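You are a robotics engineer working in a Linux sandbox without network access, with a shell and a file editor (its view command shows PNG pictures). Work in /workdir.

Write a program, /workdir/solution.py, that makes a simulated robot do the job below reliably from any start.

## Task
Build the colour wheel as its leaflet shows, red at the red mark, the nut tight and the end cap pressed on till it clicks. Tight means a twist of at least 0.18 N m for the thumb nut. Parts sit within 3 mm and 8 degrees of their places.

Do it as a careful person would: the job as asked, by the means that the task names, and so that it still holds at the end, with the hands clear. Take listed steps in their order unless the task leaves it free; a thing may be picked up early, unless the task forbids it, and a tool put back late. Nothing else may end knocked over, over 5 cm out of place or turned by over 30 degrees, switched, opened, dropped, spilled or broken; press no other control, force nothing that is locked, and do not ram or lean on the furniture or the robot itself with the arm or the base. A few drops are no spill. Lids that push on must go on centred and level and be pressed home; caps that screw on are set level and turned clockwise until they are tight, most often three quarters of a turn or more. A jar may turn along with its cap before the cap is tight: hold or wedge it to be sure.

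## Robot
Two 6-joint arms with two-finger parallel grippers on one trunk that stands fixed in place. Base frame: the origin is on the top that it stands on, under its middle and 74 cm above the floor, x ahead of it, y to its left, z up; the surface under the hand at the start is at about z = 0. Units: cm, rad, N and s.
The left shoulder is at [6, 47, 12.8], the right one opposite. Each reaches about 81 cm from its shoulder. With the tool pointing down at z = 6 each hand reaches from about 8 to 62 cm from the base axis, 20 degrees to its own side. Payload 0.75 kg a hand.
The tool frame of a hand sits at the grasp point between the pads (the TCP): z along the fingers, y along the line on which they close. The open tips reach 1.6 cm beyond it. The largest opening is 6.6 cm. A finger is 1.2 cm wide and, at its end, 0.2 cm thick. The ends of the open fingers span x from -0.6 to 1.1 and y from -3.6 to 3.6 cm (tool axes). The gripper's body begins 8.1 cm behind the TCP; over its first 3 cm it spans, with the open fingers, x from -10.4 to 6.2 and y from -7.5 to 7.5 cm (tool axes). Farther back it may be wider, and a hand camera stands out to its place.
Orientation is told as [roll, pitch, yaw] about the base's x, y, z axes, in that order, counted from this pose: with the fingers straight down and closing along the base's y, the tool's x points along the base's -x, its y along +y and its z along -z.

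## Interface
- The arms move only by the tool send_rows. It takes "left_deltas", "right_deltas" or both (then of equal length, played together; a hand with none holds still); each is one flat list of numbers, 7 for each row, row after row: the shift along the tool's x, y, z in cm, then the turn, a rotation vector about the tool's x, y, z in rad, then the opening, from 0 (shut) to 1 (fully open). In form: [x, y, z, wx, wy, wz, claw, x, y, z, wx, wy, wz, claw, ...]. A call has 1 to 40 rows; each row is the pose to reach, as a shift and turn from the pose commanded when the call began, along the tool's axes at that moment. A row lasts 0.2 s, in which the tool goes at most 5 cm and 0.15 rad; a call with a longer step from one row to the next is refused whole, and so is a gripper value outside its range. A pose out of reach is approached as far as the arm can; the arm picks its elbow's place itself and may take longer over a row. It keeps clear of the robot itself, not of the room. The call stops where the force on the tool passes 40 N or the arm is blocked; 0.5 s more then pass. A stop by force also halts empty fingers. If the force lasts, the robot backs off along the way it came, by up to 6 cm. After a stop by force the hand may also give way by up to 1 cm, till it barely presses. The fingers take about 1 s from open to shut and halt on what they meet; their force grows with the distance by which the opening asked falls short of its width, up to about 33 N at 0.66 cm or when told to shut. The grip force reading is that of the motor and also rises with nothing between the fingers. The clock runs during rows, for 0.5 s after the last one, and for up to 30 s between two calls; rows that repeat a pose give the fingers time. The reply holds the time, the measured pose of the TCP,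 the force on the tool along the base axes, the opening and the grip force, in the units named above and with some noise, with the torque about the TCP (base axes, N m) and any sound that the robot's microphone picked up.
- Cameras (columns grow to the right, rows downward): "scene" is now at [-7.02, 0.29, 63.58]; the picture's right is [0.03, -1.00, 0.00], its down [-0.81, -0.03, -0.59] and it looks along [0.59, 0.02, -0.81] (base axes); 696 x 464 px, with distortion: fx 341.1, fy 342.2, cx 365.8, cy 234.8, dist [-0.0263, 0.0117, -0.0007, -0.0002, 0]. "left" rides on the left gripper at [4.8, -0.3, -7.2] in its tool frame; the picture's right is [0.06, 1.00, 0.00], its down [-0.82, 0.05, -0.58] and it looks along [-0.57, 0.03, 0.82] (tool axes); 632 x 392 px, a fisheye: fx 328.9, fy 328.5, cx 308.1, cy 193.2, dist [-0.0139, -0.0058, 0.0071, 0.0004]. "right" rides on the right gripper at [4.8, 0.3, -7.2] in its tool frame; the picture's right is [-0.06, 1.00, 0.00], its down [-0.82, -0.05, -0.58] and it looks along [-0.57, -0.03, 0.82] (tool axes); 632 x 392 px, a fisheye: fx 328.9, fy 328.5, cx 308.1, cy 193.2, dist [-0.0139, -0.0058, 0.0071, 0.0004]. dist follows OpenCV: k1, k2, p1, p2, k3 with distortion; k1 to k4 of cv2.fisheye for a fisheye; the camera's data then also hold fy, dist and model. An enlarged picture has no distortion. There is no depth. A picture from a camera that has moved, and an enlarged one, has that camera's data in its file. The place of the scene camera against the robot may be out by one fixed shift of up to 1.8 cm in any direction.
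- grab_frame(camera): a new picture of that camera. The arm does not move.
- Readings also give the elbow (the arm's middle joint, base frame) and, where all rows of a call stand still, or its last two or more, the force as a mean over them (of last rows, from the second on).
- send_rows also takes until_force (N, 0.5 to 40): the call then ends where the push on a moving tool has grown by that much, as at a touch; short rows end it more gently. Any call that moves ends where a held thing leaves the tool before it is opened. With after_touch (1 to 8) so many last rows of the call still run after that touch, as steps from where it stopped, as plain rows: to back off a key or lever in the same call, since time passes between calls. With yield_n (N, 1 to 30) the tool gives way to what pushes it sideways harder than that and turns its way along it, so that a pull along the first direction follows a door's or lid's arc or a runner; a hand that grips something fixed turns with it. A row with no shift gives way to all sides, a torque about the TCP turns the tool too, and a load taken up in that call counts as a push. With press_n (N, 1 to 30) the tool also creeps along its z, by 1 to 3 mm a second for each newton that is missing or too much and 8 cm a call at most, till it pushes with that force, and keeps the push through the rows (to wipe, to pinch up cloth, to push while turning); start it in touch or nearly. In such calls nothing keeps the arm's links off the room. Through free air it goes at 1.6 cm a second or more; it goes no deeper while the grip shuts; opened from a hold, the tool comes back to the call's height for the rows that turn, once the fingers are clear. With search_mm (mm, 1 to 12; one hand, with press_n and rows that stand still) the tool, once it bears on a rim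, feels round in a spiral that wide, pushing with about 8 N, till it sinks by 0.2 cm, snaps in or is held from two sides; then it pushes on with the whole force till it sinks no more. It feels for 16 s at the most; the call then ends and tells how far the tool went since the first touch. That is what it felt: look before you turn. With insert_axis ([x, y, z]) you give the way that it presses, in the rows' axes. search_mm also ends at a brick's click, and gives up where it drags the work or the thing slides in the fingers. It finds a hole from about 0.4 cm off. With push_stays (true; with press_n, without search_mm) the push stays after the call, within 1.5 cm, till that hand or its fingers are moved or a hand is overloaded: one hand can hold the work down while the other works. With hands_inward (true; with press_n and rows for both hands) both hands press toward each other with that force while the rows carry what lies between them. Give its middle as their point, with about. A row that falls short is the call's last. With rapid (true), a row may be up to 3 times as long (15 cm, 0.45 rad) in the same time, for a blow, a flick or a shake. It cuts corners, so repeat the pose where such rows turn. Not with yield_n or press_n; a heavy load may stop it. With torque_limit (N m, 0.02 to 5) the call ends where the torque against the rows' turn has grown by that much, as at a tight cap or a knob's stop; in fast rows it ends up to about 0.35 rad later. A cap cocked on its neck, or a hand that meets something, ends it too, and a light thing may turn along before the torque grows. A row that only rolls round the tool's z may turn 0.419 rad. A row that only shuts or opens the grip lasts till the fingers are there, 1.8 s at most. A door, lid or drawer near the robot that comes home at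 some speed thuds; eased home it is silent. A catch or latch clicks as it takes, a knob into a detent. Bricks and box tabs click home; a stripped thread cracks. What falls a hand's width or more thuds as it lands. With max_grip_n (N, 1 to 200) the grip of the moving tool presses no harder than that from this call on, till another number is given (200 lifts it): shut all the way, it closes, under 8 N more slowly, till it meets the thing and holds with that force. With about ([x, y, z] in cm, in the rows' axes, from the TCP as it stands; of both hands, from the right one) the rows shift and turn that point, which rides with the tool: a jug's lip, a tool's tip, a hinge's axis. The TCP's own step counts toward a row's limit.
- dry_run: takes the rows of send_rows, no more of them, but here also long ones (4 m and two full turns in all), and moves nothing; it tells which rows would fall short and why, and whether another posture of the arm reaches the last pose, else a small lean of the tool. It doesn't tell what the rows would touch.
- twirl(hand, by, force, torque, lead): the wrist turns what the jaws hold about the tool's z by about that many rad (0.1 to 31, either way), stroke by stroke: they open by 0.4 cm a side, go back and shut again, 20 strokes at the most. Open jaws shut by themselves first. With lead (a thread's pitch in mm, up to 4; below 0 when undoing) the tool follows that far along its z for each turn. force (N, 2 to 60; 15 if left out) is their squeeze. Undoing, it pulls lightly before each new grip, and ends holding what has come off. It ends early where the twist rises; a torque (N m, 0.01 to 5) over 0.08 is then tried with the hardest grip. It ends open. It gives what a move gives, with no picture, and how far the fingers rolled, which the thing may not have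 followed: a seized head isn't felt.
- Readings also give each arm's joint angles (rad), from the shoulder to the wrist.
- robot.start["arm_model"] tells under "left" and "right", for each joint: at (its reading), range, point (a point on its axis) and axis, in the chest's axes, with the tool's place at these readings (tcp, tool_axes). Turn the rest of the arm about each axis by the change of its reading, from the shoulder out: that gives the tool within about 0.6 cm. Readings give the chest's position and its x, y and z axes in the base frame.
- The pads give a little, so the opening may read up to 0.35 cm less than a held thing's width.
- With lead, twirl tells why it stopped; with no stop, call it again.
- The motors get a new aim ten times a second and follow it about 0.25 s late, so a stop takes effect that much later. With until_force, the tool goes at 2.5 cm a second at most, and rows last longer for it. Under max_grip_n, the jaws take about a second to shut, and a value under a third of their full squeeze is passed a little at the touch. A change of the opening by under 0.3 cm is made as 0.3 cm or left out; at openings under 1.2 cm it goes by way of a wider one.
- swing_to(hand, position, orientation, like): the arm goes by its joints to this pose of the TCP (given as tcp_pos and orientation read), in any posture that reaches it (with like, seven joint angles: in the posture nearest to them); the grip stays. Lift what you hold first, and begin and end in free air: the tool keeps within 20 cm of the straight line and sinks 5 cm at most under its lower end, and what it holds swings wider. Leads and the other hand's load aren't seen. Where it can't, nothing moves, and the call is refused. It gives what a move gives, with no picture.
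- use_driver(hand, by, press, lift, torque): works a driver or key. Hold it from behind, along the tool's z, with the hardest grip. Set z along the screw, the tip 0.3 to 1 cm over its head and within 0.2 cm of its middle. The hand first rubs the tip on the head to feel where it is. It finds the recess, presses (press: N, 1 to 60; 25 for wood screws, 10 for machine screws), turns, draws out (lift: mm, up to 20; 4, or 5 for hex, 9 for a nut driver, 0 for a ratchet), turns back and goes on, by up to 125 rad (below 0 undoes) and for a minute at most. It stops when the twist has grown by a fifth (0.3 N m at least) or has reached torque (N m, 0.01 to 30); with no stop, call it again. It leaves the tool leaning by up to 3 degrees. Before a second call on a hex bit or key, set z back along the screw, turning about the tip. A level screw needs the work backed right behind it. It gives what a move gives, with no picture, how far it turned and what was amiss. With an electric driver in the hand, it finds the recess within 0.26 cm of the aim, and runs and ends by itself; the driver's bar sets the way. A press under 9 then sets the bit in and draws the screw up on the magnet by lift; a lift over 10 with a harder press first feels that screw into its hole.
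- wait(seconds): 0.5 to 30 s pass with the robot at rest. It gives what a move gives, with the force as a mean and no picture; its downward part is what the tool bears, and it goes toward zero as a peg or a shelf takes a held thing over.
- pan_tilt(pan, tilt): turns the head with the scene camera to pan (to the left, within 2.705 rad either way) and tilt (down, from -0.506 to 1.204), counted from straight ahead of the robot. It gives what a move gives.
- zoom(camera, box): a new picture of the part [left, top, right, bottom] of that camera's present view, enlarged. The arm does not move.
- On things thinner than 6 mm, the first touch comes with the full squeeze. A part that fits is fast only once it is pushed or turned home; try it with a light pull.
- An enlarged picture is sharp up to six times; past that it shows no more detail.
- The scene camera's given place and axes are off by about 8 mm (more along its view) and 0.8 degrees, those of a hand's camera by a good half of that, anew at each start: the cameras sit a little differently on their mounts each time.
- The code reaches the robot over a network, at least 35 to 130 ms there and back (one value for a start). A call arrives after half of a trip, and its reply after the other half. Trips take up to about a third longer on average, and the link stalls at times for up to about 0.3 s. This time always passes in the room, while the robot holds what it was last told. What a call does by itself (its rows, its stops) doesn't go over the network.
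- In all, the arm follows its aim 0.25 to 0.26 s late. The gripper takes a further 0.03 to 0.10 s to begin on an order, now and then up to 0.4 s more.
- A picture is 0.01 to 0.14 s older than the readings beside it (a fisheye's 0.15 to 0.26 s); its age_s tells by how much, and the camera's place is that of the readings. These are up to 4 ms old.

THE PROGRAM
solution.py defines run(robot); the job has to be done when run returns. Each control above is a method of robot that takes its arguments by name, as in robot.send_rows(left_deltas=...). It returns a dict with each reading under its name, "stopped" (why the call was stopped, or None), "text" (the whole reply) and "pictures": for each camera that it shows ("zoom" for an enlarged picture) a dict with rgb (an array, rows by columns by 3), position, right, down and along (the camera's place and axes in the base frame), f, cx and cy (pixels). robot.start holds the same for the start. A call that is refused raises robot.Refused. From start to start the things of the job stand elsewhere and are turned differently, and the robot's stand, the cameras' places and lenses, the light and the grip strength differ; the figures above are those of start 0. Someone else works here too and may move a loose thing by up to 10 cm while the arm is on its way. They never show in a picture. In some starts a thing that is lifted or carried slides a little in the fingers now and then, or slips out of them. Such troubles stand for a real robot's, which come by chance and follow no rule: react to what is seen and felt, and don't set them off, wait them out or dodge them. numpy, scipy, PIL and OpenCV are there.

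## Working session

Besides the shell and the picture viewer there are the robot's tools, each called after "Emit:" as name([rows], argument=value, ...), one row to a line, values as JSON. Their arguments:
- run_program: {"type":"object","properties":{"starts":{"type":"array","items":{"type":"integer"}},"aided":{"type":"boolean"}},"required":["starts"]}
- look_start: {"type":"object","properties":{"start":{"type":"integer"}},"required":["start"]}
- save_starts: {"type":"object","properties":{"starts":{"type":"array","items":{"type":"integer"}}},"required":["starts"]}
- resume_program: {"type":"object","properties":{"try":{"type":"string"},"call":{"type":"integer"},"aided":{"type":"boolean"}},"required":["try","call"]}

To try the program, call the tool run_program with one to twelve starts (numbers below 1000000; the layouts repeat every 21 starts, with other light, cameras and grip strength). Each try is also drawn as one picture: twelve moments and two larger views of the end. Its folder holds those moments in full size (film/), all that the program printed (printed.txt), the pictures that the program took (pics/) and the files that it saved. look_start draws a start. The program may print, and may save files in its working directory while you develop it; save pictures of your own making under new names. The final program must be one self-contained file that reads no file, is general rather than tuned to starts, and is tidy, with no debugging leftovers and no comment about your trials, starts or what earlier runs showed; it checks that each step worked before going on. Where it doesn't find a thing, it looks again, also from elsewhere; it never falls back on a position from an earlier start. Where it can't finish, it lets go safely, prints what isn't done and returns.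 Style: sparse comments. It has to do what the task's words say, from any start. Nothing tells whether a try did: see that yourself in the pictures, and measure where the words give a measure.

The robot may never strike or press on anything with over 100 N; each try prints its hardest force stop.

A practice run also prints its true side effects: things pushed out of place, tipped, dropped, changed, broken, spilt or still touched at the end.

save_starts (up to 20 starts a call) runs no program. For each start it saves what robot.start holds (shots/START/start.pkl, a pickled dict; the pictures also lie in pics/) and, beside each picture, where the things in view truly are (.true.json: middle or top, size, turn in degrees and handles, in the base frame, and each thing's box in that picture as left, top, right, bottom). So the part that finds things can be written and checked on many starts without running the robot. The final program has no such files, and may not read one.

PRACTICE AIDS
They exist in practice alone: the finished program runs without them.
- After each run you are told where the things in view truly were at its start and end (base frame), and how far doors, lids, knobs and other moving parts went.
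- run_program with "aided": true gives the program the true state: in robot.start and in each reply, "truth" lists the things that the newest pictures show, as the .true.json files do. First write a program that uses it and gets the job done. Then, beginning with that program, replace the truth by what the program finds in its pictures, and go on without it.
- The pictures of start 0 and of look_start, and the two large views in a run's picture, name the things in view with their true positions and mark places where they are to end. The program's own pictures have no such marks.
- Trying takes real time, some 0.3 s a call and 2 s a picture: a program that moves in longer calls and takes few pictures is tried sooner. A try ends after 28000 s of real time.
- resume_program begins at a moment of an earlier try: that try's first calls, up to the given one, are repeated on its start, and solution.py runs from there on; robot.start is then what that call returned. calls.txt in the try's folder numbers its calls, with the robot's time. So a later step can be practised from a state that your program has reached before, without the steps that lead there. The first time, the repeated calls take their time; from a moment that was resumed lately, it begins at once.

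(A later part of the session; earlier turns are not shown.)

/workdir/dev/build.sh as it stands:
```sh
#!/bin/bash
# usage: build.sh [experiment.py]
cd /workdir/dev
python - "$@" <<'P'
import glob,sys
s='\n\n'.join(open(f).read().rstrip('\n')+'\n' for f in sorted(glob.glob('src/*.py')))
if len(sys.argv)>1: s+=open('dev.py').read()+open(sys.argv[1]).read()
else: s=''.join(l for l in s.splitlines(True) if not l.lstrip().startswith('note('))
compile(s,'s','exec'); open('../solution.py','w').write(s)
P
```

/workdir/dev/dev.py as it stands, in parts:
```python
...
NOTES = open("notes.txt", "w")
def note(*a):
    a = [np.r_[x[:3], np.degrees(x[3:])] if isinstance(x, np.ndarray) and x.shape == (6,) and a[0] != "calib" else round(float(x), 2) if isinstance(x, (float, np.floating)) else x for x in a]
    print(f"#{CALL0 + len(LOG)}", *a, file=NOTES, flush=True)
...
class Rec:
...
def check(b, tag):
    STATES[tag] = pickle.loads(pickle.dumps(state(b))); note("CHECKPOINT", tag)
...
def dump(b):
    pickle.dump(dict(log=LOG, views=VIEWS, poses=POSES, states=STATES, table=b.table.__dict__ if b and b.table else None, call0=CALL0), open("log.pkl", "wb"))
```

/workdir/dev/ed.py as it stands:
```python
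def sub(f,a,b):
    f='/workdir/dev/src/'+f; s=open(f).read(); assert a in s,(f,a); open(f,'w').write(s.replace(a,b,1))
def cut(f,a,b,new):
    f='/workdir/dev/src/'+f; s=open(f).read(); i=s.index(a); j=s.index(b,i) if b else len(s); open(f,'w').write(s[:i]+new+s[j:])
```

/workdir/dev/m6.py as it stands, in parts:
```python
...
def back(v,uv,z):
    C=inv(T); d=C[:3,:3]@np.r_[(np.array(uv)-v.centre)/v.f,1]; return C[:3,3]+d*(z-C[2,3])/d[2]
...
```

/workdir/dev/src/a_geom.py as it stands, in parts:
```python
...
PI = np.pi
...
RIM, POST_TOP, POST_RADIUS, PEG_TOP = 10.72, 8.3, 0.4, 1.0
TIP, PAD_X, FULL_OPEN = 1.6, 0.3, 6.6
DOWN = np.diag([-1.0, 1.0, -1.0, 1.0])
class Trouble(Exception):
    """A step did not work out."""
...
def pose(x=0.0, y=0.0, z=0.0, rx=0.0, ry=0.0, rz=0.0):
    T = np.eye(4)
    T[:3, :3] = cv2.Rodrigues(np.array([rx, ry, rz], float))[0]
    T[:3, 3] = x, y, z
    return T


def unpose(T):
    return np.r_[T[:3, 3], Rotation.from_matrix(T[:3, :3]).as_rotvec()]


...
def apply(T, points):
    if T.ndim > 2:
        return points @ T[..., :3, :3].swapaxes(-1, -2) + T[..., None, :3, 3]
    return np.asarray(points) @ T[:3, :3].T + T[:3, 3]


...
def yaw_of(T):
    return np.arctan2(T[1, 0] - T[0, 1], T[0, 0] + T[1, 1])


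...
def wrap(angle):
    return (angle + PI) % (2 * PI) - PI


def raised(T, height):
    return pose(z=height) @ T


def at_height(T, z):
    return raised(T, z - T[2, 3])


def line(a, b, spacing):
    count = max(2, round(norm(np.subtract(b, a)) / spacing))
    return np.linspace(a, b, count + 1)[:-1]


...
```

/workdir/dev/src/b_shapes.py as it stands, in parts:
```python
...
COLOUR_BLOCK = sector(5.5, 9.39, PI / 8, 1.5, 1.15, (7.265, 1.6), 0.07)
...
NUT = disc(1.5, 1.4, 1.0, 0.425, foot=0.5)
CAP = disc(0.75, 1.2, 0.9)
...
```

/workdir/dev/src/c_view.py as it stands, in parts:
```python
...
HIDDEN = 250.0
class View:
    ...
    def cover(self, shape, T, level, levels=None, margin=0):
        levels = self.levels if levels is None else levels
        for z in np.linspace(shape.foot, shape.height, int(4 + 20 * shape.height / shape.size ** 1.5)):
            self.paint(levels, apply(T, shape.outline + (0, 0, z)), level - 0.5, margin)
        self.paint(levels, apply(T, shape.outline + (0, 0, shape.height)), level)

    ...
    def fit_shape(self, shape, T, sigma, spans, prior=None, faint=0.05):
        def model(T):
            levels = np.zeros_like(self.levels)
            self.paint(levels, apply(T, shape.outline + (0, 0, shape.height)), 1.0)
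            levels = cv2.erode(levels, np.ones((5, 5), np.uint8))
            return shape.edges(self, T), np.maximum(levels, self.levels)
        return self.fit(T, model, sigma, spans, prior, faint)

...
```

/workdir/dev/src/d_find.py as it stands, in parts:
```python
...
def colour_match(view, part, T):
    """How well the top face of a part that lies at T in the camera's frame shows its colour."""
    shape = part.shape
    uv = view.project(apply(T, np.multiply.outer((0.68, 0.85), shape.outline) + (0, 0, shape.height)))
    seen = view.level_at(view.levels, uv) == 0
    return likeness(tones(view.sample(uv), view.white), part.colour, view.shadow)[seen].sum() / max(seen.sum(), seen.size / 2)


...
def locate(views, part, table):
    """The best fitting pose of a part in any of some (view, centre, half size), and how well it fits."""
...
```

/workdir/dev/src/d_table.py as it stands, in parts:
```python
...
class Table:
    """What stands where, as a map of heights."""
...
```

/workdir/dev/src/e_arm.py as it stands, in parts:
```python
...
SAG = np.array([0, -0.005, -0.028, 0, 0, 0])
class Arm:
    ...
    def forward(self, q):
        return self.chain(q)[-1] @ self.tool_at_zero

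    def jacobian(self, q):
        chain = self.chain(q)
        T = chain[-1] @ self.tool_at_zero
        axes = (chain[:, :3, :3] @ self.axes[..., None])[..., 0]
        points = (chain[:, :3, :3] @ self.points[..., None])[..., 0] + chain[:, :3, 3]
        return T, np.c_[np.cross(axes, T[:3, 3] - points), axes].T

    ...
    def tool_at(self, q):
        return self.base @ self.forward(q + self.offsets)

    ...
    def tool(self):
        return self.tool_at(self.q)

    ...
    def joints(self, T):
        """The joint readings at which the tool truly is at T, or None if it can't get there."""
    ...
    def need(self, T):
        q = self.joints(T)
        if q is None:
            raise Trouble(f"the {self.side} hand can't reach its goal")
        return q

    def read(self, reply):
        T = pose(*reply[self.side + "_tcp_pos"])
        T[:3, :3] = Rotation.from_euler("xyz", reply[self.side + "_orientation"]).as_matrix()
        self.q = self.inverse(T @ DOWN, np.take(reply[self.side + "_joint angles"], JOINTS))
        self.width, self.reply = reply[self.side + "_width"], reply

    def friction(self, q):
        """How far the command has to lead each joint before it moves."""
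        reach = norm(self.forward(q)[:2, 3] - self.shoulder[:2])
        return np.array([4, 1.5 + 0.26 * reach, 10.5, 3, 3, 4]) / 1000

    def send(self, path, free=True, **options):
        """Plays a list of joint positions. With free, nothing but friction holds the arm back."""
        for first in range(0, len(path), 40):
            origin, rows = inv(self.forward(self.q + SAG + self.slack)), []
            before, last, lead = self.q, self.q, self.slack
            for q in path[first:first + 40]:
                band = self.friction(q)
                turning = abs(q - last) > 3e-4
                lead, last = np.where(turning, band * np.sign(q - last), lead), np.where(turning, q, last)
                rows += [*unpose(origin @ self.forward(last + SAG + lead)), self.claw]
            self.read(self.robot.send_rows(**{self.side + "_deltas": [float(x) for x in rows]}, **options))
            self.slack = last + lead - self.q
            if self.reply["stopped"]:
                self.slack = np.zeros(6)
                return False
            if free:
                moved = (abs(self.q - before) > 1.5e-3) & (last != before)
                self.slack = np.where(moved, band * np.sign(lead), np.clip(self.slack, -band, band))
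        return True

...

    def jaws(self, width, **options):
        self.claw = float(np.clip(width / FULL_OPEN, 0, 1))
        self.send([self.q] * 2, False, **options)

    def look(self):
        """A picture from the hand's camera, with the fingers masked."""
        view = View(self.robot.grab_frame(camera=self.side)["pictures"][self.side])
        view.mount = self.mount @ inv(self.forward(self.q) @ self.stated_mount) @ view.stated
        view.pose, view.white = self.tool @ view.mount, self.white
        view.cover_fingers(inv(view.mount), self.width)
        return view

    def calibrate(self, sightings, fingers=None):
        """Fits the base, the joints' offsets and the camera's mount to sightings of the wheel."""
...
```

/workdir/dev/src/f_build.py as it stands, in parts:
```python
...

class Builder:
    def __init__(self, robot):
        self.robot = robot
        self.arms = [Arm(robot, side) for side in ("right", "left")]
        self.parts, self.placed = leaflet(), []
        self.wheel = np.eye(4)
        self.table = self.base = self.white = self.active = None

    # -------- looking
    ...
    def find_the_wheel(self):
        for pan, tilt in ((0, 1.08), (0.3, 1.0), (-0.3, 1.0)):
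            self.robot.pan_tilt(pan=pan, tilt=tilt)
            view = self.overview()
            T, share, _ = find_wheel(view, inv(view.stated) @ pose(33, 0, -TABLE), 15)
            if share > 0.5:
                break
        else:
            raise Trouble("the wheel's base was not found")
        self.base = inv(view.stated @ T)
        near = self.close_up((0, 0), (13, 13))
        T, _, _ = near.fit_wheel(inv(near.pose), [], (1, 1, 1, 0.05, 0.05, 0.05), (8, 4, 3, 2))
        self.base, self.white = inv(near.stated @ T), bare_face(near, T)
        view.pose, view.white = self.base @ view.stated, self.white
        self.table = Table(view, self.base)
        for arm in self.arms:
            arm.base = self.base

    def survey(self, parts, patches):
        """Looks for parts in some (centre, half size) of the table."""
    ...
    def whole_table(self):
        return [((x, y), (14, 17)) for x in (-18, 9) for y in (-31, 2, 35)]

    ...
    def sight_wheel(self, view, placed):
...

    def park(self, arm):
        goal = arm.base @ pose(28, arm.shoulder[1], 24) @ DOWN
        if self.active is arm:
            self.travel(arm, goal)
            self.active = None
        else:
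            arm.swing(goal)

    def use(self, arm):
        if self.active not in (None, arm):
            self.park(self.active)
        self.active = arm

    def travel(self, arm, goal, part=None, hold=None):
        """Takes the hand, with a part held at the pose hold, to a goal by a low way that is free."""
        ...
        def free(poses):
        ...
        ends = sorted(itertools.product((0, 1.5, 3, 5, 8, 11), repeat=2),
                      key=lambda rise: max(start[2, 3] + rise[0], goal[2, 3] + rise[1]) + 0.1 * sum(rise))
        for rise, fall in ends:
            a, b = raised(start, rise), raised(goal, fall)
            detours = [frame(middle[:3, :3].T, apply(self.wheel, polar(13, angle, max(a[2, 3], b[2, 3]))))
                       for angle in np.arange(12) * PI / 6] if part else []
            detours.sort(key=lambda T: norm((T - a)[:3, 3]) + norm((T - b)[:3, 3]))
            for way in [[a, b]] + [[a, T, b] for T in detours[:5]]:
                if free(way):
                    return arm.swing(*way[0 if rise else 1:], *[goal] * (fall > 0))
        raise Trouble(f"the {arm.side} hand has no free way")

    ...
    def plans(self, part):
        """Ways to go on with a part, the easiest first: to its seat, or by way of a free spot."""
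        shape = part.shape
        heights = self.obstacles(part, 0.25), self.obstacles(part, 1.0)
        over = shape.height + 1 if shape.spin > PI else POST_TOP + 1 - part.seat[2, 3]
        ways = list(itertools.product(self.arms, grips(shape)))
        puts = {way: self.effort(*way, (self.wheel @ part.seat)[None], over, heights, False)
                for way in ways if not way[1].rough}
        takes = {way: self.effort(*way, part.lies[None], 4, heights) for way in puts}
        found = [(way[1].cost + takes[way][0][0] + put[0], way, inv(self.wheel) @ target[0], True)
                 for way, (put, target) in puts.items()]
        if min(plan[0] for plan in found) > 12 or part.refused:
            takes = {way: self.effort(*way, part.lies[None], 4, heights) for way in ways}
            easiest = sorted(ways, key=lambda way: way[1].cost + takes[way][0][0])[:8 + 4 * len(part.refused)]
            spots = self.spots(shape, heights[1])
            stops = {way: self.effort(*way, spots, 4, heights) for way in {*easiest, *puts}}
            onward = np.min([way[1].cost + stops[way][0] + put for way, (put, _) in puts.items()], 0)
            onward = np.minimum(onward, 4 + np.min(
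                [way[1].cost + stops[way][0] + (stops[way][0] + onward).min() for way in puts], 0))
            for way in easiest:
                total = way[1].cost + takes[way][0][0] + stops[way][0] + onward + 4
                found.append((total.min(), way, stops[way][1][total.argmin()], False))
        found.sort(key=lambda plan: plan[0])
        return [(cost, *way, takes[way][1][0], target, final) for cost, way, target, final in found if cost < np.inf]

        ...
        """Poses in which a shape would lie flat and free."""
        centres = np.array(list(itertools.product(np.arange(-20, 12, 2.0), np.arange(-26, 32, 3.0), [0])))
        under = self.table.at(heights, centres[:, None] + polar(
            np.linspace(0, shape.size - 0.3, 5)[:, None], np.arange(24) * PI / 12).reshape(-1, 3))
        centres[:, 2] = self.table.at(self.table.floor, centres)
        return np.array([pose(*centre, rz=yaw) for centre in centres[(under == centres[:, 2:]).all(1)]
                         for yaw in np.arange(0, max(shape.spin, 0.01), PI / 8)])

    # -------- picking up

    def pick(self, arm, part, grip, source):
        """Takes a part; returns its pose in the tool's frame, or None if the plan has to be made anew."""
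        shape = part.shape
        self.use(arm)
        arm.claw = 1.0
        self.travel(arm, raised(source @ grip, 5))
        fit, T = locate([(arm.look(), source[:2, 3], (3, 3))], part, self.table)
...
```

```bash
cd /workdir/dev; export OMP_NUM_THREADS=1 OPENBLAS_NUM_THREADS=1; python - <<'E'
from ed import sub,cut
sub('e_arm.py','np.array([4, 1.5 + 0.26 * reach, 10.5, 3, 3, 4])','np.array([3.5, 1.5 + 0.21 * reach, 8, 3, 3, 4])')
cut('e_arm.py','    def send(','    def jaws(','''    def rows(self, path):
        """The rows for a list of joint positions, with the last one and the lead of its command."""
        origin, rows, last, lead = inv(self.forward(self.q + SAG + self.slack)), [], self.q, self.slack
        for q in path:
            turning = abs(q - last) > 3e-4
            lead, last = np.where(turning, self.friction(q) * np.sign(q - last), lead), np.where(turning, q, last)
            rows += [*unpose(origin @ self.forward(last + SAG + lead)), self.claw]
        return {self.side + "_deltas": [float(x) for x in rows]}, last, lead

    def send(self, path, free=True, **options):
        """Plays a list of joint positions. With free, nothing but friction holds the arm back."""
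        for first in range(0, len(path), 40):
            before = self.q
            rows, last, lead = self.rows(path[first:first + 40])
            self.read(self.robot.send_rows(**rows, **options))
            if self.reply["stopped"] or "out of reach" in self.reply["text"]:
                self.slack = np.zeros(6)
                return False
            self.slack, band = last + lead - self.q, self.friction(self.q)
            if free:
                moved = (abs(self.q - before) > 1.5e-3) & (last != before)
                self.slack = np.where(moved, band * np.sign(lead), np.clip(self.slack, -band, band))
        return True

    def route(self, goals, pace=1.0):
        """Joint positions on the way through some poses."""
        path, last = [], self.q
        for q in map(self.need, goals):
            way = self.jacobian((q + last) / 2)[1] @ (q - last)
            count = int(max(norm(way[:3]) / 2.6, norm(way[3:]) / 0.1, abs(q - last).max() / 0.1) / pace + 1 + 1 / pace)
            share = np.linspace(0, 1, count + 1)[1:, None]
            path += list(last + (q - last) * (share - 0.04 * np.sin(2 * PI * share)))
            last = q
        return path

    def allows(self, *goals):
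        """Whether the arm keeps clear of the robot itself on the way through some poses."""
        return "short" not in self.robot.dry_run(**self.rows(self.route(goals, 3)[:40])[0])["text"]

    def swing(self, *goals):
        path = self.route(goals)
        if not self.send(path + path[-1:]):
            raise Trouble(f"the {self.side} hand was stopped on its way")

    def glide(self, goal, stride=0.5, free=True, **options):
        """Goes to a pose in a straight line."""
        start = self.tool
        way = unpose(inv(start) @ goal)
        count = int(max(norm(way[:3]) / stride, norm(way[3:]) / 0.08)) + 1
        path = [self.need(start @ pose(*way * k / count)) for k in range(1, count + 1)]
        return self.send(path + path[-1:], free, **options)

    def miss(self, goal, point=(0, 0, 0)):
        return apply(goal, point) - apply(self.tool, point)

    def settle(self, goal, across, height, point=(0, 0, 0), tries=5):
        """Brings a point of the tool close to its goal, at last with the wrist, which sticks least."""
        for _ in range(tries):
            miss, turn = self.miss(goal, point), unpose(inv(self.tool) @ goal)[3:]
            note("  miss", miss, np.degrees(turn))
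            coarse = abs(miss[2]) > height or norm(turn) > 0.02 or norm(miss[:2]) > 0.3
            if not coarse and norm(miss[:2]) < across:
                return True
            step = self.need(goal) - self.q
            if coarse:
                step[abs(step) < 1.2e-3] = 0
            else:
                J = np.array([apply(self.tool_at(self.q + e * 1e-4), point) - apply(self.tool, point)
                              for e in np.eye(6)[3:5]]).T / 1e-4
                step = np.r_[0, 0, 0, np.linalg.solve(J[:2], miss[:2]), step[5] * (abs(step[5]) > 4e-3)]
            self.send([self.q + step] * 3)
        return False

''')
sub('f_build.py','''                if free(way):
                    return arm.swing(*way[0 if rise else 1:], *[goal] * (fall > 0))''','''                stops = way[0 if rise else 1:] + [goal] * (fall > 0)
                if free(way) and arm.allows(*stops):
                    return arm.swing(*stops)''')
sub('f_build.py','if min(plan[0] for plan in found) > 12 or','if min(plan[0] for plan in found) > 14 or')
sub('f_build.py','onward, 4 + np.min(','onward, RELAY + np.min(')
sub('f_build.py','+ onward + 4','+ onward + RELAY')
sub('f_build.py','class Builder:','RELAY = 7\n\n\nclass Builder:')
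sub('f_build.py','''        self.table = Table(view, self.base)
''','''        self.bare = view
''')
cut('f_build.py','    def park(','    def use(','''    def park(self, arm):
        goal = arm.base @ pose(28, arm.shoulder[1], 24) @ DOWN
        if self.active is arm:
            self.travel(arm, goal)
            self.active = None
        else:
            arm.swing(goal)

''')
cut('f_build.py','    # -------- picking up',None,'''    def choose(self, part):
        """The easiest plan whose grip the arm can take without meeting the robot itself."""
        for _ in range(4):
            for plan in self.plans(part)[:8]:
                _, arm, grip, source, target, final = plan
                key = (arm.side, *np.round(grip.tool.ravel(), 2))
                if key in part.refused:
                    continue
                self.use(arm)
                arm.claw = 1.0
                if arm.allows(raised(source @ grip.tool, 4), source @ grip.tool):
                    note("plan", part.name, plan[0], arm.side, unpose(grip.tool @ DOWN), unpose(source), unpose(target), final)
                    return plan[1:]
                part.refused.append(key)
                if len(part.refused) == 1:
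                    break
        raise Trouble(f"no hand can bring the {part.name} to its place")

    # -------- picking up

    def pick(self, arm, part, grip, source):
        """Takes a part; returns its pose in the tool's frame, or None if the plan has to be made anew."""
        shape = part.shape
        self.travel(arm, raised(source @ grip.tool, 4))
        fit, T = locate([(arm.look(), source[:2, 3], (3, 3))], part, self.table)
        note("hover", part.name, fit, None if T is None else unpose(T))
        if fit < 0.4:
            part.lies = None
            return None
        part.lies = nearest_turn(shape, T, source)
        change = unpose(inv(source) @ part.lies)
        if norm(change[:2]) > 2 or norm(change[3:]) > 0.4 or any(
                arm.joints(raised(part.lies @ grip.tool, z)) is None for z in (0, 3)):
            return None
        arm.glide(raised(part.lies @ grip.tool, shape.depth + 0.8), 1.0)
        view = arm.look()
        T, share, _ = view.fit_shape(shape, inv(view.pose) @ part.lies, (0.2, 0.2, 0.15, 0.02, 0.02, 0.04), (12, 6, 3, 2))
        note("close", unpose(view.pose @ T), share, colour_match(view, part, T))
        if share * colour_match(view, part, T) ** 0.5 < 0.4:
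            arm.glide(raised(arm.tool, 2), 1.0)
            return None
        part.lies = nearest_turn(shape, view.pose @ T, source)
        goal = part.lies @ grip.tool
        arm.jaws(grip.opening)
        arm.settle(raised(goal, shape.depth + 0.6), 0.15, 0.4, tries=2)
        arm.glide(raised(goal, 0.25), 0.4)
        for _ in range(2):
            if 0.06 < -arm.miss(goal)[2] < 0.7:
                arm.glide(goal)
        note("at grip", unpose(inv(goal) @ arm.tool))
        hold = inv(arm.tool) @ part.lies
        if abs(arm.miss(goal)[2]) < 0.3:
            arm.jaws(0)
        note("width", arm.width, arm.reply[arm.side + "_grip_force"])
        if not holds(arm, grip):
            arm.jaws(grip.opening)
            arm.glide(raised(arm.tool, 3), 1.0)
            return None
        hold[1, 3] = inv(grip.tool)[1, 3]
        arm.glide(raised(arm.tool, 2), 0.6)
        return hold

    # -------- putting down

    def inspect(self, arm, part, grip, hold, view):
        """The pose of the held part in the tool's frame, from a picture, in which it is then masked."""
        if not holds(arm, grip):
            raise Trouble(f"the {part.name} slipped out")
        guess = inv(view.mount) @ hold
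        sigma = (0.3, 0.3, 0.2, 0.08, 0.08, 0.08) if grip.rough else (0.3, 0.05, 0.15, 0.02, 0.05, 0.03)
        T, share, count = view.fit_shape(part.shape, guess, sigma, (16, 8, 4, 3, 2))
        note("hold", unpose(inv(guess) @ T), share, count)
        view.cover(part.shape, T, HIDDEN, margin=3)
        turn = 0 if part.shape.spin else -yaw_of(inv(guess) @ T)
        return view.mount @ T @ pose(rz=turn)

    def set_down(self, arm, part, grip, hold, spot):
        self.travel(arm, raised(spot, 2.5) @ grip.tool, part, hold)
        hold = self.inspect(arm, part, grip, hold, arm.look())
        goal = spot @ inv(hold)
        if arm.joints(raised(goal, 2)) is None:
            goal = spot @ grip.tool
            goal = raised(goal, spot[2, 3] - apply(goal @ hold, part.shape.outline)[:, 2].min())
        arm.glide(raised(goal, 0.5))
        arm.glide(raised(goal, -0.2), 0.2, free=False)
        part.lies, part.refused = at_height(arm.tool @ hold, spot[2, 3]), []
        note("set down", unpose(inv(spot) @ arm.tool @ hold))
        arm.jaws(grip.opening)
        arm.glide(raised(arm.tool, 3), 1.0)

    def fit_block(self, arm, part, grip, hold, seat):
        shape = part.shape
        between = 1.3 if shape is COLOUR_BLOCK else 1.8

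        def goal(z, out=0.0):
            return self.wheel @ seat @ pose(0, out, z) @ inv(hold)

        def off():
            return unpose(inv(self.wheel @ seat) @ arm.tool @ hold)

        self.travel(arm, goal(shape.height + 0.9, 0.3), part, hold)
        for attempt in range(2):
            view = arm.look()
            hold = self.inspect(arm, part, grip, hold, view)
            self.sight_wheel(view, self.placed)
            arm.glide(goal(shape.height + 0.4, 0.3), 0.3)
            arm.settle(goal(shape.height + 0.4, 0.3), 0.15, 0.25, hold[:3, 3], 3)
            note("over", off())
            arm.glide(goal(between + 0.1, 0.3), 0.3)
            note("between", off(), arm.reply[arm.side + "_ft_force"])
            arm.glide(goal(between), 0.15)
            arm.settle(goal(between), 0.07, 0.25, hold[:3, 3])
            note("aimed", off(), arm.reply[arm.side + "_ft_force"])
            arm.glide(goal(0.4), 0.15, free=False)
            note("in", off(), arm.reply[arm.side + "_ft_force"])
            arm.glide(goal(-0.25), 0.2, free=False)
            note("down", off(), arm.reply[arm.side + "_ft_force"])
            if off()[2] < 0.3:
                break
            arm.glide(goal(shape.height + 0.9, 0.3))
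        arm.jaws(shape.width + 0.5)
        arm.glide(raised(arm.tool, 3), 0.7)

    def fit_on_post(self, arm, part, grip, hold, seat):
        def goal(z):
            return self.wheel @ at_height(seat, z) @ inv(hold)

        def off():
            return unpose(inv(self.wheel @ at_height(seat, 0)) @ arm.tool @ hold)

        self.travel(arm, goal(POST_TOP + 1), part, hold)
        for attempt in range(3):
            view = arm.look()
            hold = self.inspect(arm, part, grip, hold, view)
            self.sight_wheel(view, self.placed)
            arm.glide(goal(POST_TOP + 0.35), 0.3)
            arm.settle(goal(POST_TOP + 0.35), 0.06, 0.2, hold[:3, 3], 6)
            note("aimed", off(), arm.reply[arm.side + "_ft_force"])
            arm.glide(goal(POST_TOP - 0.7), 0.15, free=False)
            note("in", off(), arm.reply[arm.side + "_ft_force"])
            if part.shape in (NUT, CAP):
                return
            if off()[2] < POST_TOP - 0.3:
                break
            arm.glide(goal(POST_TOP + 1))
        for z in np.linspace(POST_TOP - 0.7, seat[2, 3] + 0.3, 4)[1:]:
            arm.glide(goal(z), 0.4)
            note("slide", off(), arm.reply[arm.side + "_ft_force"])
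        arm.glide(goal(seat[2, 3] - 0.15), 0.2, free=False)
        note("down", off(), arm.reply[arm.side + "_ft_force"])
        arm.jaws(part.shape.width + 0.8)
        arm.glide(at_height(arm.tool, POST_TOP + TIP + 1), 1.0)

    def assemble(self, part):
        for attempt in range(6):
            if part.lies is None:
                raise Trouble("lost")
            arm, grip, source, target, final = self.choose(part)
            hold = self.pick(arm, part, grip, source)
            if hold is None:
                continue
            if not final:
                self.set_down(arm, part, grip, hold, target)
                continue
            (self.fit_block if part.shape.spin > PI else self.fit_on_post)(arm, part, grip, hold, target)
            part.lies = None
            self.placed.append(part)
            return

    def prepare(self):
        for arm in self.arms:
            self.park(arm)
        self.find_the_wheel()
        for arm in self.arms:
            self.calibrate(arm)
            self.park(arm)
        self.table = Table(self.bare, self.arms[0].base)
        del self.bare
        self.survey(self.parts, self.whole_table())


def holds(arm, grip):
    return abs(arm.width - grip.width + 0.1) < (0.9 if grip.rough else 0.4)


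def nearest_turn(shape, T, like):
    """The same pose of a symmetric shape, turned as nearly like another as can be."""
    turn = wrap(yaw_of(like) - yaw_of(T))
    return T @ pose(rz=shape.spin * round(turn / shape.spin) if shape.spin else turn)
''')
E
cat > x1.py <<'E'
def run(robot):
    b = Builder(Rec(robot))
    try:
        t=time.process_time()
        b.prepare()
        note("spans", b.table.spans, time.process_time()-t)
        check(b, "ready")
        for i in (8, 12, 13, 14, 15):
            b.assemble(b.parts[i]); check(b, i)
    except Exception:
        traceback.print_exc(file=NOTES)
    dump(b); NOTES.flush()
E
./build.sh x1.py
```

```text
(no output)
```

Emit:
run_program(starts=[0])

```text
start 0: the program ran to its end; ended at 46 s after 20 calls; force stops 0; side effects: none; picture: runs/010_start0/film.png
truly, at the start (base frame, cm): red colour block middle [21.7, -15.4, 1.7], turned -22.0 degrees; orange colour block middle [34.1, -38.0, 1.7], turned -107.0 degrees; yellow colour block middle [14.7, 8.2, 0.8], turned -122.0 degrees; green colour block middle [36.3, 23.0, 1.7], turned -90.0 degrees; teal colour block middle [33.5, -23.7, 1.7], turned -82.0 degrees; blue colour block middle [17.9, 36.0, 1.2], turned -56.0 degrees; purple colour block middle [21.0, -32.5, 1.7], turned 53.0 degrees; pink colour block middle [48.9, 34.6, 1.7], turned -9.0 degrees; white shade block middle [41.9, 22.3, 2.3], turned -96.0 degrees; grey shade block middle [43.4, -39.1, 2.3], turned 50.0 degrees; black shade block middle [35.2, 41.2, 2.3], turned 90.0 degrees; brown shade block middle [41.1, -17.3, 2.3], turned -84.0 degrees; wooden hub middle [48.7, 14.8, 2.8], turned -90.0 degrees; pointer middle [49.0, 2.5, 1.3], turned 96.0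 degrees; steel collar middle [46.8, -12.3, 1.3], turned -180.0 degrees; thumb nut middle [49.7, -20.2, 1.6], turned -90.0 degrees
truly, at the end (base frame, cm): red colour block middle [21.7, -15.4, 1.7], turned -22.0 degrees; orange colour block middle [34.1, -38.0, 1.7], turned -107.0 degrees; yellow colour block middle [14.7, 8.2, 0.8], turned -122.0 degrees; green colour block middle [36.3, 23.0, 1.7], turned -90.0 degrees; teal colour block middle [33.5, -23.7, 1.7], turned -82.0 degrees; blue colour block middle [17.9, 36.0, 1.2], turned -56.0 degrees; purple colour block middle [21.0, -32.5, 1.7], turned 53.0 degrees; pink colour block middle [48.9, 34.6, 1.7], turned -9.0 degrees; white shade block middle [41.9, 22.3, 2.3], turned -96.0 degrees; grey shade block middle [43.4, -39.1, 2.3], turned 50.0 degrees; black shade block middle [35.2, 41.2, 2.3], turned 90.0 degrees; brown shade block middle [41.1, -17.3, 2.3], turned -84.0 degrees; wooden hub middle [48.7, 14.8, 2.8], turned -90.0 degrees; pointer middle [49.0, 2.5, 1.3], turned 96.0 degrees; steel collar middle [46.8, -12.3, 1.3], turned -180.0 degrees; thumb nut middle [49.7, -20.2, 1.6], turned -90.0 degrees
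```

```bash
cd /workdir; cut -c1-200 runs/010_start0/notes.txt
```

```text
#17 calib right [1.54 1.63 0.75 0.75 0.79 0.76] [32.51  0.24  3.    0.    0.   -0.  ] [-0.    0.02 -0.34 -0.34  0.13 -0.03] [ 0.6   0.17 -0.55 -0.    0.   -0.  ] 3
Traceback (most recent call last):
  File "solution.py", line 1281, in run
    b.prepare()
    ~~~~~~~~~^^
  File "solution.py", line 1197, in prepare
    self.calibrate(arm)
    ~~~~~~~~~~~~~~^^^^^
  File "solution.py", line 883, in calibrate
    arm.swing(goal)
    ~~~~~~~~~^^^^^^
  File "solution.py", line 744, in swing
    path = self.route(goals)
  File "solution.py", line 731, in route
    for q in map(self.need, goals):
             ~~~^^^^^^^^^^^^^^^^^^
  File "solution.py", line 690, in need
    raise Trouble(f"the {self.side} hand can't reach its goal")
<run_path>.Trouble: the left hand can't reach its goal
```

```bash
cd /workdir/dev && wc -l src/*.py && cat src/a_geom.py src/b_shapes.py src/b_zparts.py
```

```text
   85 src/a_geom.py
  125 src/b_shapes.py
   55 src/b_zparts.py
  159 src/c_view.py
  120 src/d_find.py
   48 src/d_table.py
  210 src/e_arm.py
  403 src/f_build.py
 1205 total
"""Builds the colour wheel. Lengths are in cm, angles in rad.

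The working frame is the wheel's: origin at the foot of the post, x toward the red mark, z up.
"""
import itertools

import cv2
import numpy as np
from numpy.linalg import inv, norm
from scipy.ndimage import gaussian_filter1d, maximum_filter1d
from scipy.optimize import least_squares
from scipy.spatial.transform import Rotation

PI = np.pi
BOARD, TABLE = -1.8, -2.7
RIM, POST_TOP, POST_RADIUS, PEG_TOP = 10.72, 8.3, 0.4, 1.0
TIP, PAD_X, FULL_OPEN = 1.6, 0.3, 6.6
DOWN = np.diag([-1.0, 1.0, -1.0, 1.0])


class Trouble(Exception):
    """A step did not work out."""


# ---------------------------------------------------------------- geometry

def pose(x=0.0, y=0.0, z=0.0, rx=0.0, ry=0.0, rz=0.0):
    T = np.eye(4)
    T[:3, :3] = cv2.Rodrigues(np.array([rx, ry, rz], float))[0]
    T[:3, 3] = x, y, z
    return T


def unpose(T):
    return np.r_[T[:3, 3], Rotation.from_matrix(T[:3, :3]).as_rotvec()]


def frame(axes, origin):
    T = np.eye(4)
    T[:3, :3] = Rotation.from_matrix(np.array(axes, float).T).as_matrix()
    T[:3, 3] = origin
    return T


def apply(T, points):
    if T.ndim > 2:
        return points @ T[..., :3, :3].swapaxes(-1, -2) + T[..., None, :3, 3]
    return np.asarray(points) @ T[:3, :3].T + T[:3, 3]


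def polar(r, angle, z=0.0):
    r, angle, z = np.broadcast_arrays(r, angle, z)
    return np.stack([r * np.cos(angle), r * np.sin(angle), z], -1).astype(float)


def yaw_of(T):
    return np.arctan2(T[1, 0] - T[0, 1], T[0, 0] + T[1, 1])


def tilt_of(T):
    return np.arccos(np.clip(T[2, 2], -1, 1))


def wrap(angle):
    return (angle + PI) % (2 * PI) - PI


def raised(T, height):
    return pose(z=height) @ T


def at_height(T, z):
    return raised(T, z - T[2, 3])


def line(a, b, spacing):
    count = max(2, round(norm(np.subtract(b, a)) / spacing))
    return np.linspace(a, b, count + 1)[:-1]


def arc(radius, start, end, spacing):
    count = max(12, round(abs(end - start) * radius / spacing))
    return polar(radius, np.linspace(start, end, count + 1)[:-1])


# ---------------------------------------------------------------- shapes

STEP, LINE, DOUBLE_LINE = 0, 1, 2


def edges(points, tangents, kind=STEP, level=0.0, weight=1.0):
    """Rows of x, y, z, tangent, kind, the level above which things hide the edge, and weight."""
    rows = np.empty((len(points), 9))
    rows[:, :3], rows[:, 3:6], rows[:, 6:] = points, tangents, (kind, level, weight)
    return rows


def ring(radius, count, centre=(0, 0, 0), **more):
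    angle = np.arange(count) * 2 * PI / count
    return edges(polar(radius, angle) + centre, polar(1, angle + PI / 2), **more)


def moved(T, rows):
    return np.c_[apply(T, rows[:, :3]), rows[:, 3:6] @ T[:3, :3].T, rows[:, 6:]]


class Shape:
    """An outline with round holes, extruded from z = foot to z = height and gripped across y."""

    def __init__(self, outline, height, width, depth, holes=(), bore=0.0, foot=0.0, spin=0.0):
        self.outline, self.height, self.width, self.depth, self.foot = outline, height, width, depth, foot
        self.holes = np.array([(x, y, height) for x, y in holes]).reshape(-1, 3)
        self.bore, self.spin = bore, spin
        self.size = norm(outline, axis=1).max()
        self.turns = np.array([pose(rz=a) for a in np.arange(0, 2 * PI - 0.01, spin or PI / 12)])

    def edges(self, view, T, level=1.0, weight=1.0):
        """The edges that a camera sees when the shape lies at T in its frame."""
        eye = inv(T)[:3, 3]
        chord = np.roll(self.outline, -1, 0) - self.outline
        along = chord / norm(chord, axis=1, keepdims=True)
        middle = self.outline + chord / 2
        facing = ((eye - middle) * np.cross(along, (0, 0, 1))).sum(1) > 0
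        top, foot = middle + (0, 0, self.height), middle + (0, 0, self.foot)
        uv, normal = view.normals(T, top, along)
        apart = abs(((view.project(apply(T, foot)) - uv) * normal).sum(1)) > 5
        rows = [edges(top, along, STEP, level, weight)[~facing | apart],
                edges(foot, along, STEP, level - 0.5, weight)[facing]]
        convex = np.cross(np.roll(along, 1, 0), along)[:, 2] > 0
        for corner in self.outline[convex & (facing != np.roll(facing, 1))]:
            side = line((0, 0, self.foot), (0, 0, self.height), 0.25)[1:]
            rows.append(edges(corner + side, (0, 0, 1), STEP, level, weight))
        rows += [ring(self.bore, 16, hole, level=level, weight=weight) for hole in self.holes]
        return np.vstack(rows)


def sector(inner, outer, half, height, depth, hole, gap):
    """A block of a ring; its y axis points away from the wheel's middle."""
    a, b = half - gap / outer, half - gap / inner
    outline = np.vstack([arc(outer, -a, a, 0.25), line(polar(outer, a), polar(inner, b), 0.25),
                         arc(inner, b, -b, 0.25), line(polar(inner, -b), polar(outer, -a), 0.25)])
    radius = (inner + outer) / 2
    shape = Shape(apply(pose(y=-radius, rz=PI / 2), outline), height, outer - inner, depth,
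                  [(side * hole[1], hole[0] - radius) for side in (-1, 1)], 0.34, spin=2 * PI)
    shape.radius = radius
    return shape


def disc(radius, height, depth=0.0, bore=0.0, foot=0.0):
    outline = polar(radius, np.arange(48) * 2 * PI / 48)
    return Shape(outline, height, 2 * radius, depth, [(0, 0)] if bore else [], bore, foot)


def needle(half, shoulder, width, height, depth, bore):
    corners = [(half, 0, 0), (shoulder, width / 2, 0), (-shoulder, width / 2, 0)]
    corners = np.vstack([corners, np.negative(corners)])
    outline = np.vstack([line(a, b, 0.3) for a, b in zip(corners, np.roll(corners, -1, 0))])
    return Shape(outline, height, width, depth, [(0, 0)], bore, spin=PI)


COLOUR_BLOCK = sector(5.5, 9.39, PI / 8, 1.5, 1.15, (7.265, 1.6), 0.07)
SHADE_BLOCK = sector(2.23, 5.29, PI / 4, 2.7, 1.0, (3.48, 1.4), 0.07)
HUB = disc(1.75, 3.8, 1.0, 0.45)
POINTER = needle(7.8, 5.8, 1.8, 0.8, 0.62, 0.45)
COLLAR = disc(1.1, 0.8, 0.62, 0.45)
NUT = disc(1.5, 1.4, 1.0, 0.425, foot=0.5)
CAP = disc(0.75, 1.2, 0.9)
WHEEL = disc(RIM, PEG_TOP)
POST = disc(POST_RADIUS, POST_TOP - 0.1)


def wheel_print():
    rows = [ring(2.19, 24, kind=LINE), ring(5.32, 60, kind=DOUBLE_LINE), ring(9.3, 100, kind=LINE), ring(RIM, 100)]
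    for count, inner, outer in ((8, 5.7, 9.1), (4, 2.5, 5.1)):
        for angle in (np.arange(count) + 0.5) * 2 * PI / count:
            rows.append(edges(line(polar(inner, angle), polar(outer, angle), 0.3), polar(1, angle), LINE))
    for angle in (-MARK, MARK):
        rows.append(edges(line(polar(9.6, angle), polar(10.6, angle), 0.15), polar(1, angle)))
    return np.vstack(rows)


def finger_hull(side, width):
    """Four corners at each of many sections through a finger, in the tool's frame."""
    section = [(0.55, 0.0, 0.2, TIP), (2.3, 0.4, 2.3, -3.7), (2.8, 0.5, 2.6, -5.6)]
    rings = [[(PAD_X + sx * x, side * (width / 2 + y), z) for sx in (-1, 1) for y in (near, far)]
             for x, near, far, z in section]
    return np.vstack([np.linspace(a, b, 12) for a, b in zip(rings, rings[1:])])


def finger_edges(width):
    rows = []
    for side in (-1, 1):
        corner = np.array([-0.18, side * width / 2, TIP])
        for way in ((0.9, 0, 0), (-0.8, side * 0.215, -2.5)):
            rows.append(edges(np.linspace(corner, corner + way, 14)[1:], way / norm(way)))
    return np.vstack(rows)


def gripper_body():
    """Points on the outside of the gripper's body and its camera, in the tool's frame."""
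    boxes = [((-10.4, -7.5, -11.1), (6.2, 7.5, -8.1)), ((2.5, -2.5, -9.0), (7.5, 2.5, -6.3))]
    return np.array([point for low, high in boxes for point in itertools.product(
        *(np.linspace(a, b, int((b - a) / 2) + 2) for a, b in zip(low, high)))])


MARK = np.radians(21.0)
PRINT = wheel_print()
BODY = gripper_body()


class Grip:
    """A way to hold a shape: the tool's pose in the shape's frame, and the width between the pads."""

    def __init__(self, shape, flip, lean, roll=0.0, at=np.eye(4), width=None, cost=0.0):
        self.shape, self.width = shape, width or shape.width
        self.cost = cost + 8 * abs(lean) + 12 * lean ** 2 + 40 * abs(roll)
        self.rough = cost > 0 or roll != 0
        self.opening = min(self.width + 1.2, FULL_OPEN)
        depth = shape.depth - abs(roll) * self.width / 2
        beyond = (depth / 2 - 0.5 * abs(np.sin(lean))) / np.cos(lean)
        self.tool = (at @ pose(z=shape.height - depth / 2, rz=flip) @ pose(rx=roll) @ pose(ry=lean) @ DOWN
                     @ pose(-PAD_X, 0, beyond - TIP))


def grips(shape):
    """The rough ones among them only serve to bring a block from an awkward place to a better one."""
    flips = (0, PI) if shape.spin > PI else (0,)
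    found = [Grip(shape, flip, lean) for flip in flips for lean in (0, 0.2, -0.2, 0.35, -0.35) if shape is not NUT or not lean]
    ways = [(np.eye(4), shape.width, 1.0)]
    if shape is COLOUR_BLOCK:
        ways += [(pose(y=-shape.radius) @ pose(rz=a) @ pose(y=shape.radius), shape.width, 2.0) for a in (-0.22, 0.22)]
        ways.append((pose(y=-1.2, rz=PI / 2), 5.6, 6.0))
    for (at, width, cost), flip, lean, roll in itertools.product(
            ways, flips, (0, 0.2, -0.2, 0.35, -0.35, 0.45, -0.45, -0.55, -0.62), (0, 0.1, -0.1, 0.18, -0.18)):
        if abs(roll) * width < shape.depth - 0.4:
            found.append(Grip(shape, flip, lean, roll, at, width, cost))
    return found


class Part:
    def __init__(self, name, shape, colour, seat):
        self.name, self.shape, self.colour, self.seat = name, shape, colour, seat
        self.lies, self.refused = None, []


def leaflet():
    """The parts in the order of the leaflet, with their colours (see tones) and their seats."""
    colours = dict(red=(-0.69, 0.86, 0.04), orange=(-0.74, 0.53, -0.87), yellow=(-0.2, 0.1, -0.85),
                   green=(-0.52, -0.46, -0.54), teal=(-0.67, -0.96, 0.07), blue=(-0.47, -0.31, 0.58),
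                   purple=(-0.72, 0.39, 0.8), pink=(-0.03, 0.52, 0.37))
    shades = dict(white=(0.22, -0.03, 0.07), grey=(-0.49, -0.04, 0.07), black=(-1.05, -0.01, 0.08),
                  brown=(-0.86, 0.31, -0.21))
    parts = []
    for shape, names in ((COLOUR_BLOCK, colours), (SHADE_BLOCK, shades)):
        for k, (name, colour) in enumerate(names.items()):
            seat = pose(rz=-2 * PI * k / len(names)) @ pose(shape.radius, rz=-PI / 2)
            parts.append(Part(name + " block", shape, colour, seat))
    z = 0.0
    for name, shape, colour in (("hub", HUB, (-0.06, 0.11, -0.19)), ("pointer", POINTER, (-1.08, -0.02, 0.06)),
                                ("collar", COLLAR, (-0.3, 0.0, 0.03)), ("thumb nut", NUT, (-0.82, 0.21, -0.9))):
        parts.append(Part(name, shape, colour, pose(z=z)))
        z += shape.height
    return parts + [Part("end cap", CAP, (-1.2, -0.01, 0.06), pose(z=POST_TOP + 0.2 - CAP.height))]
```

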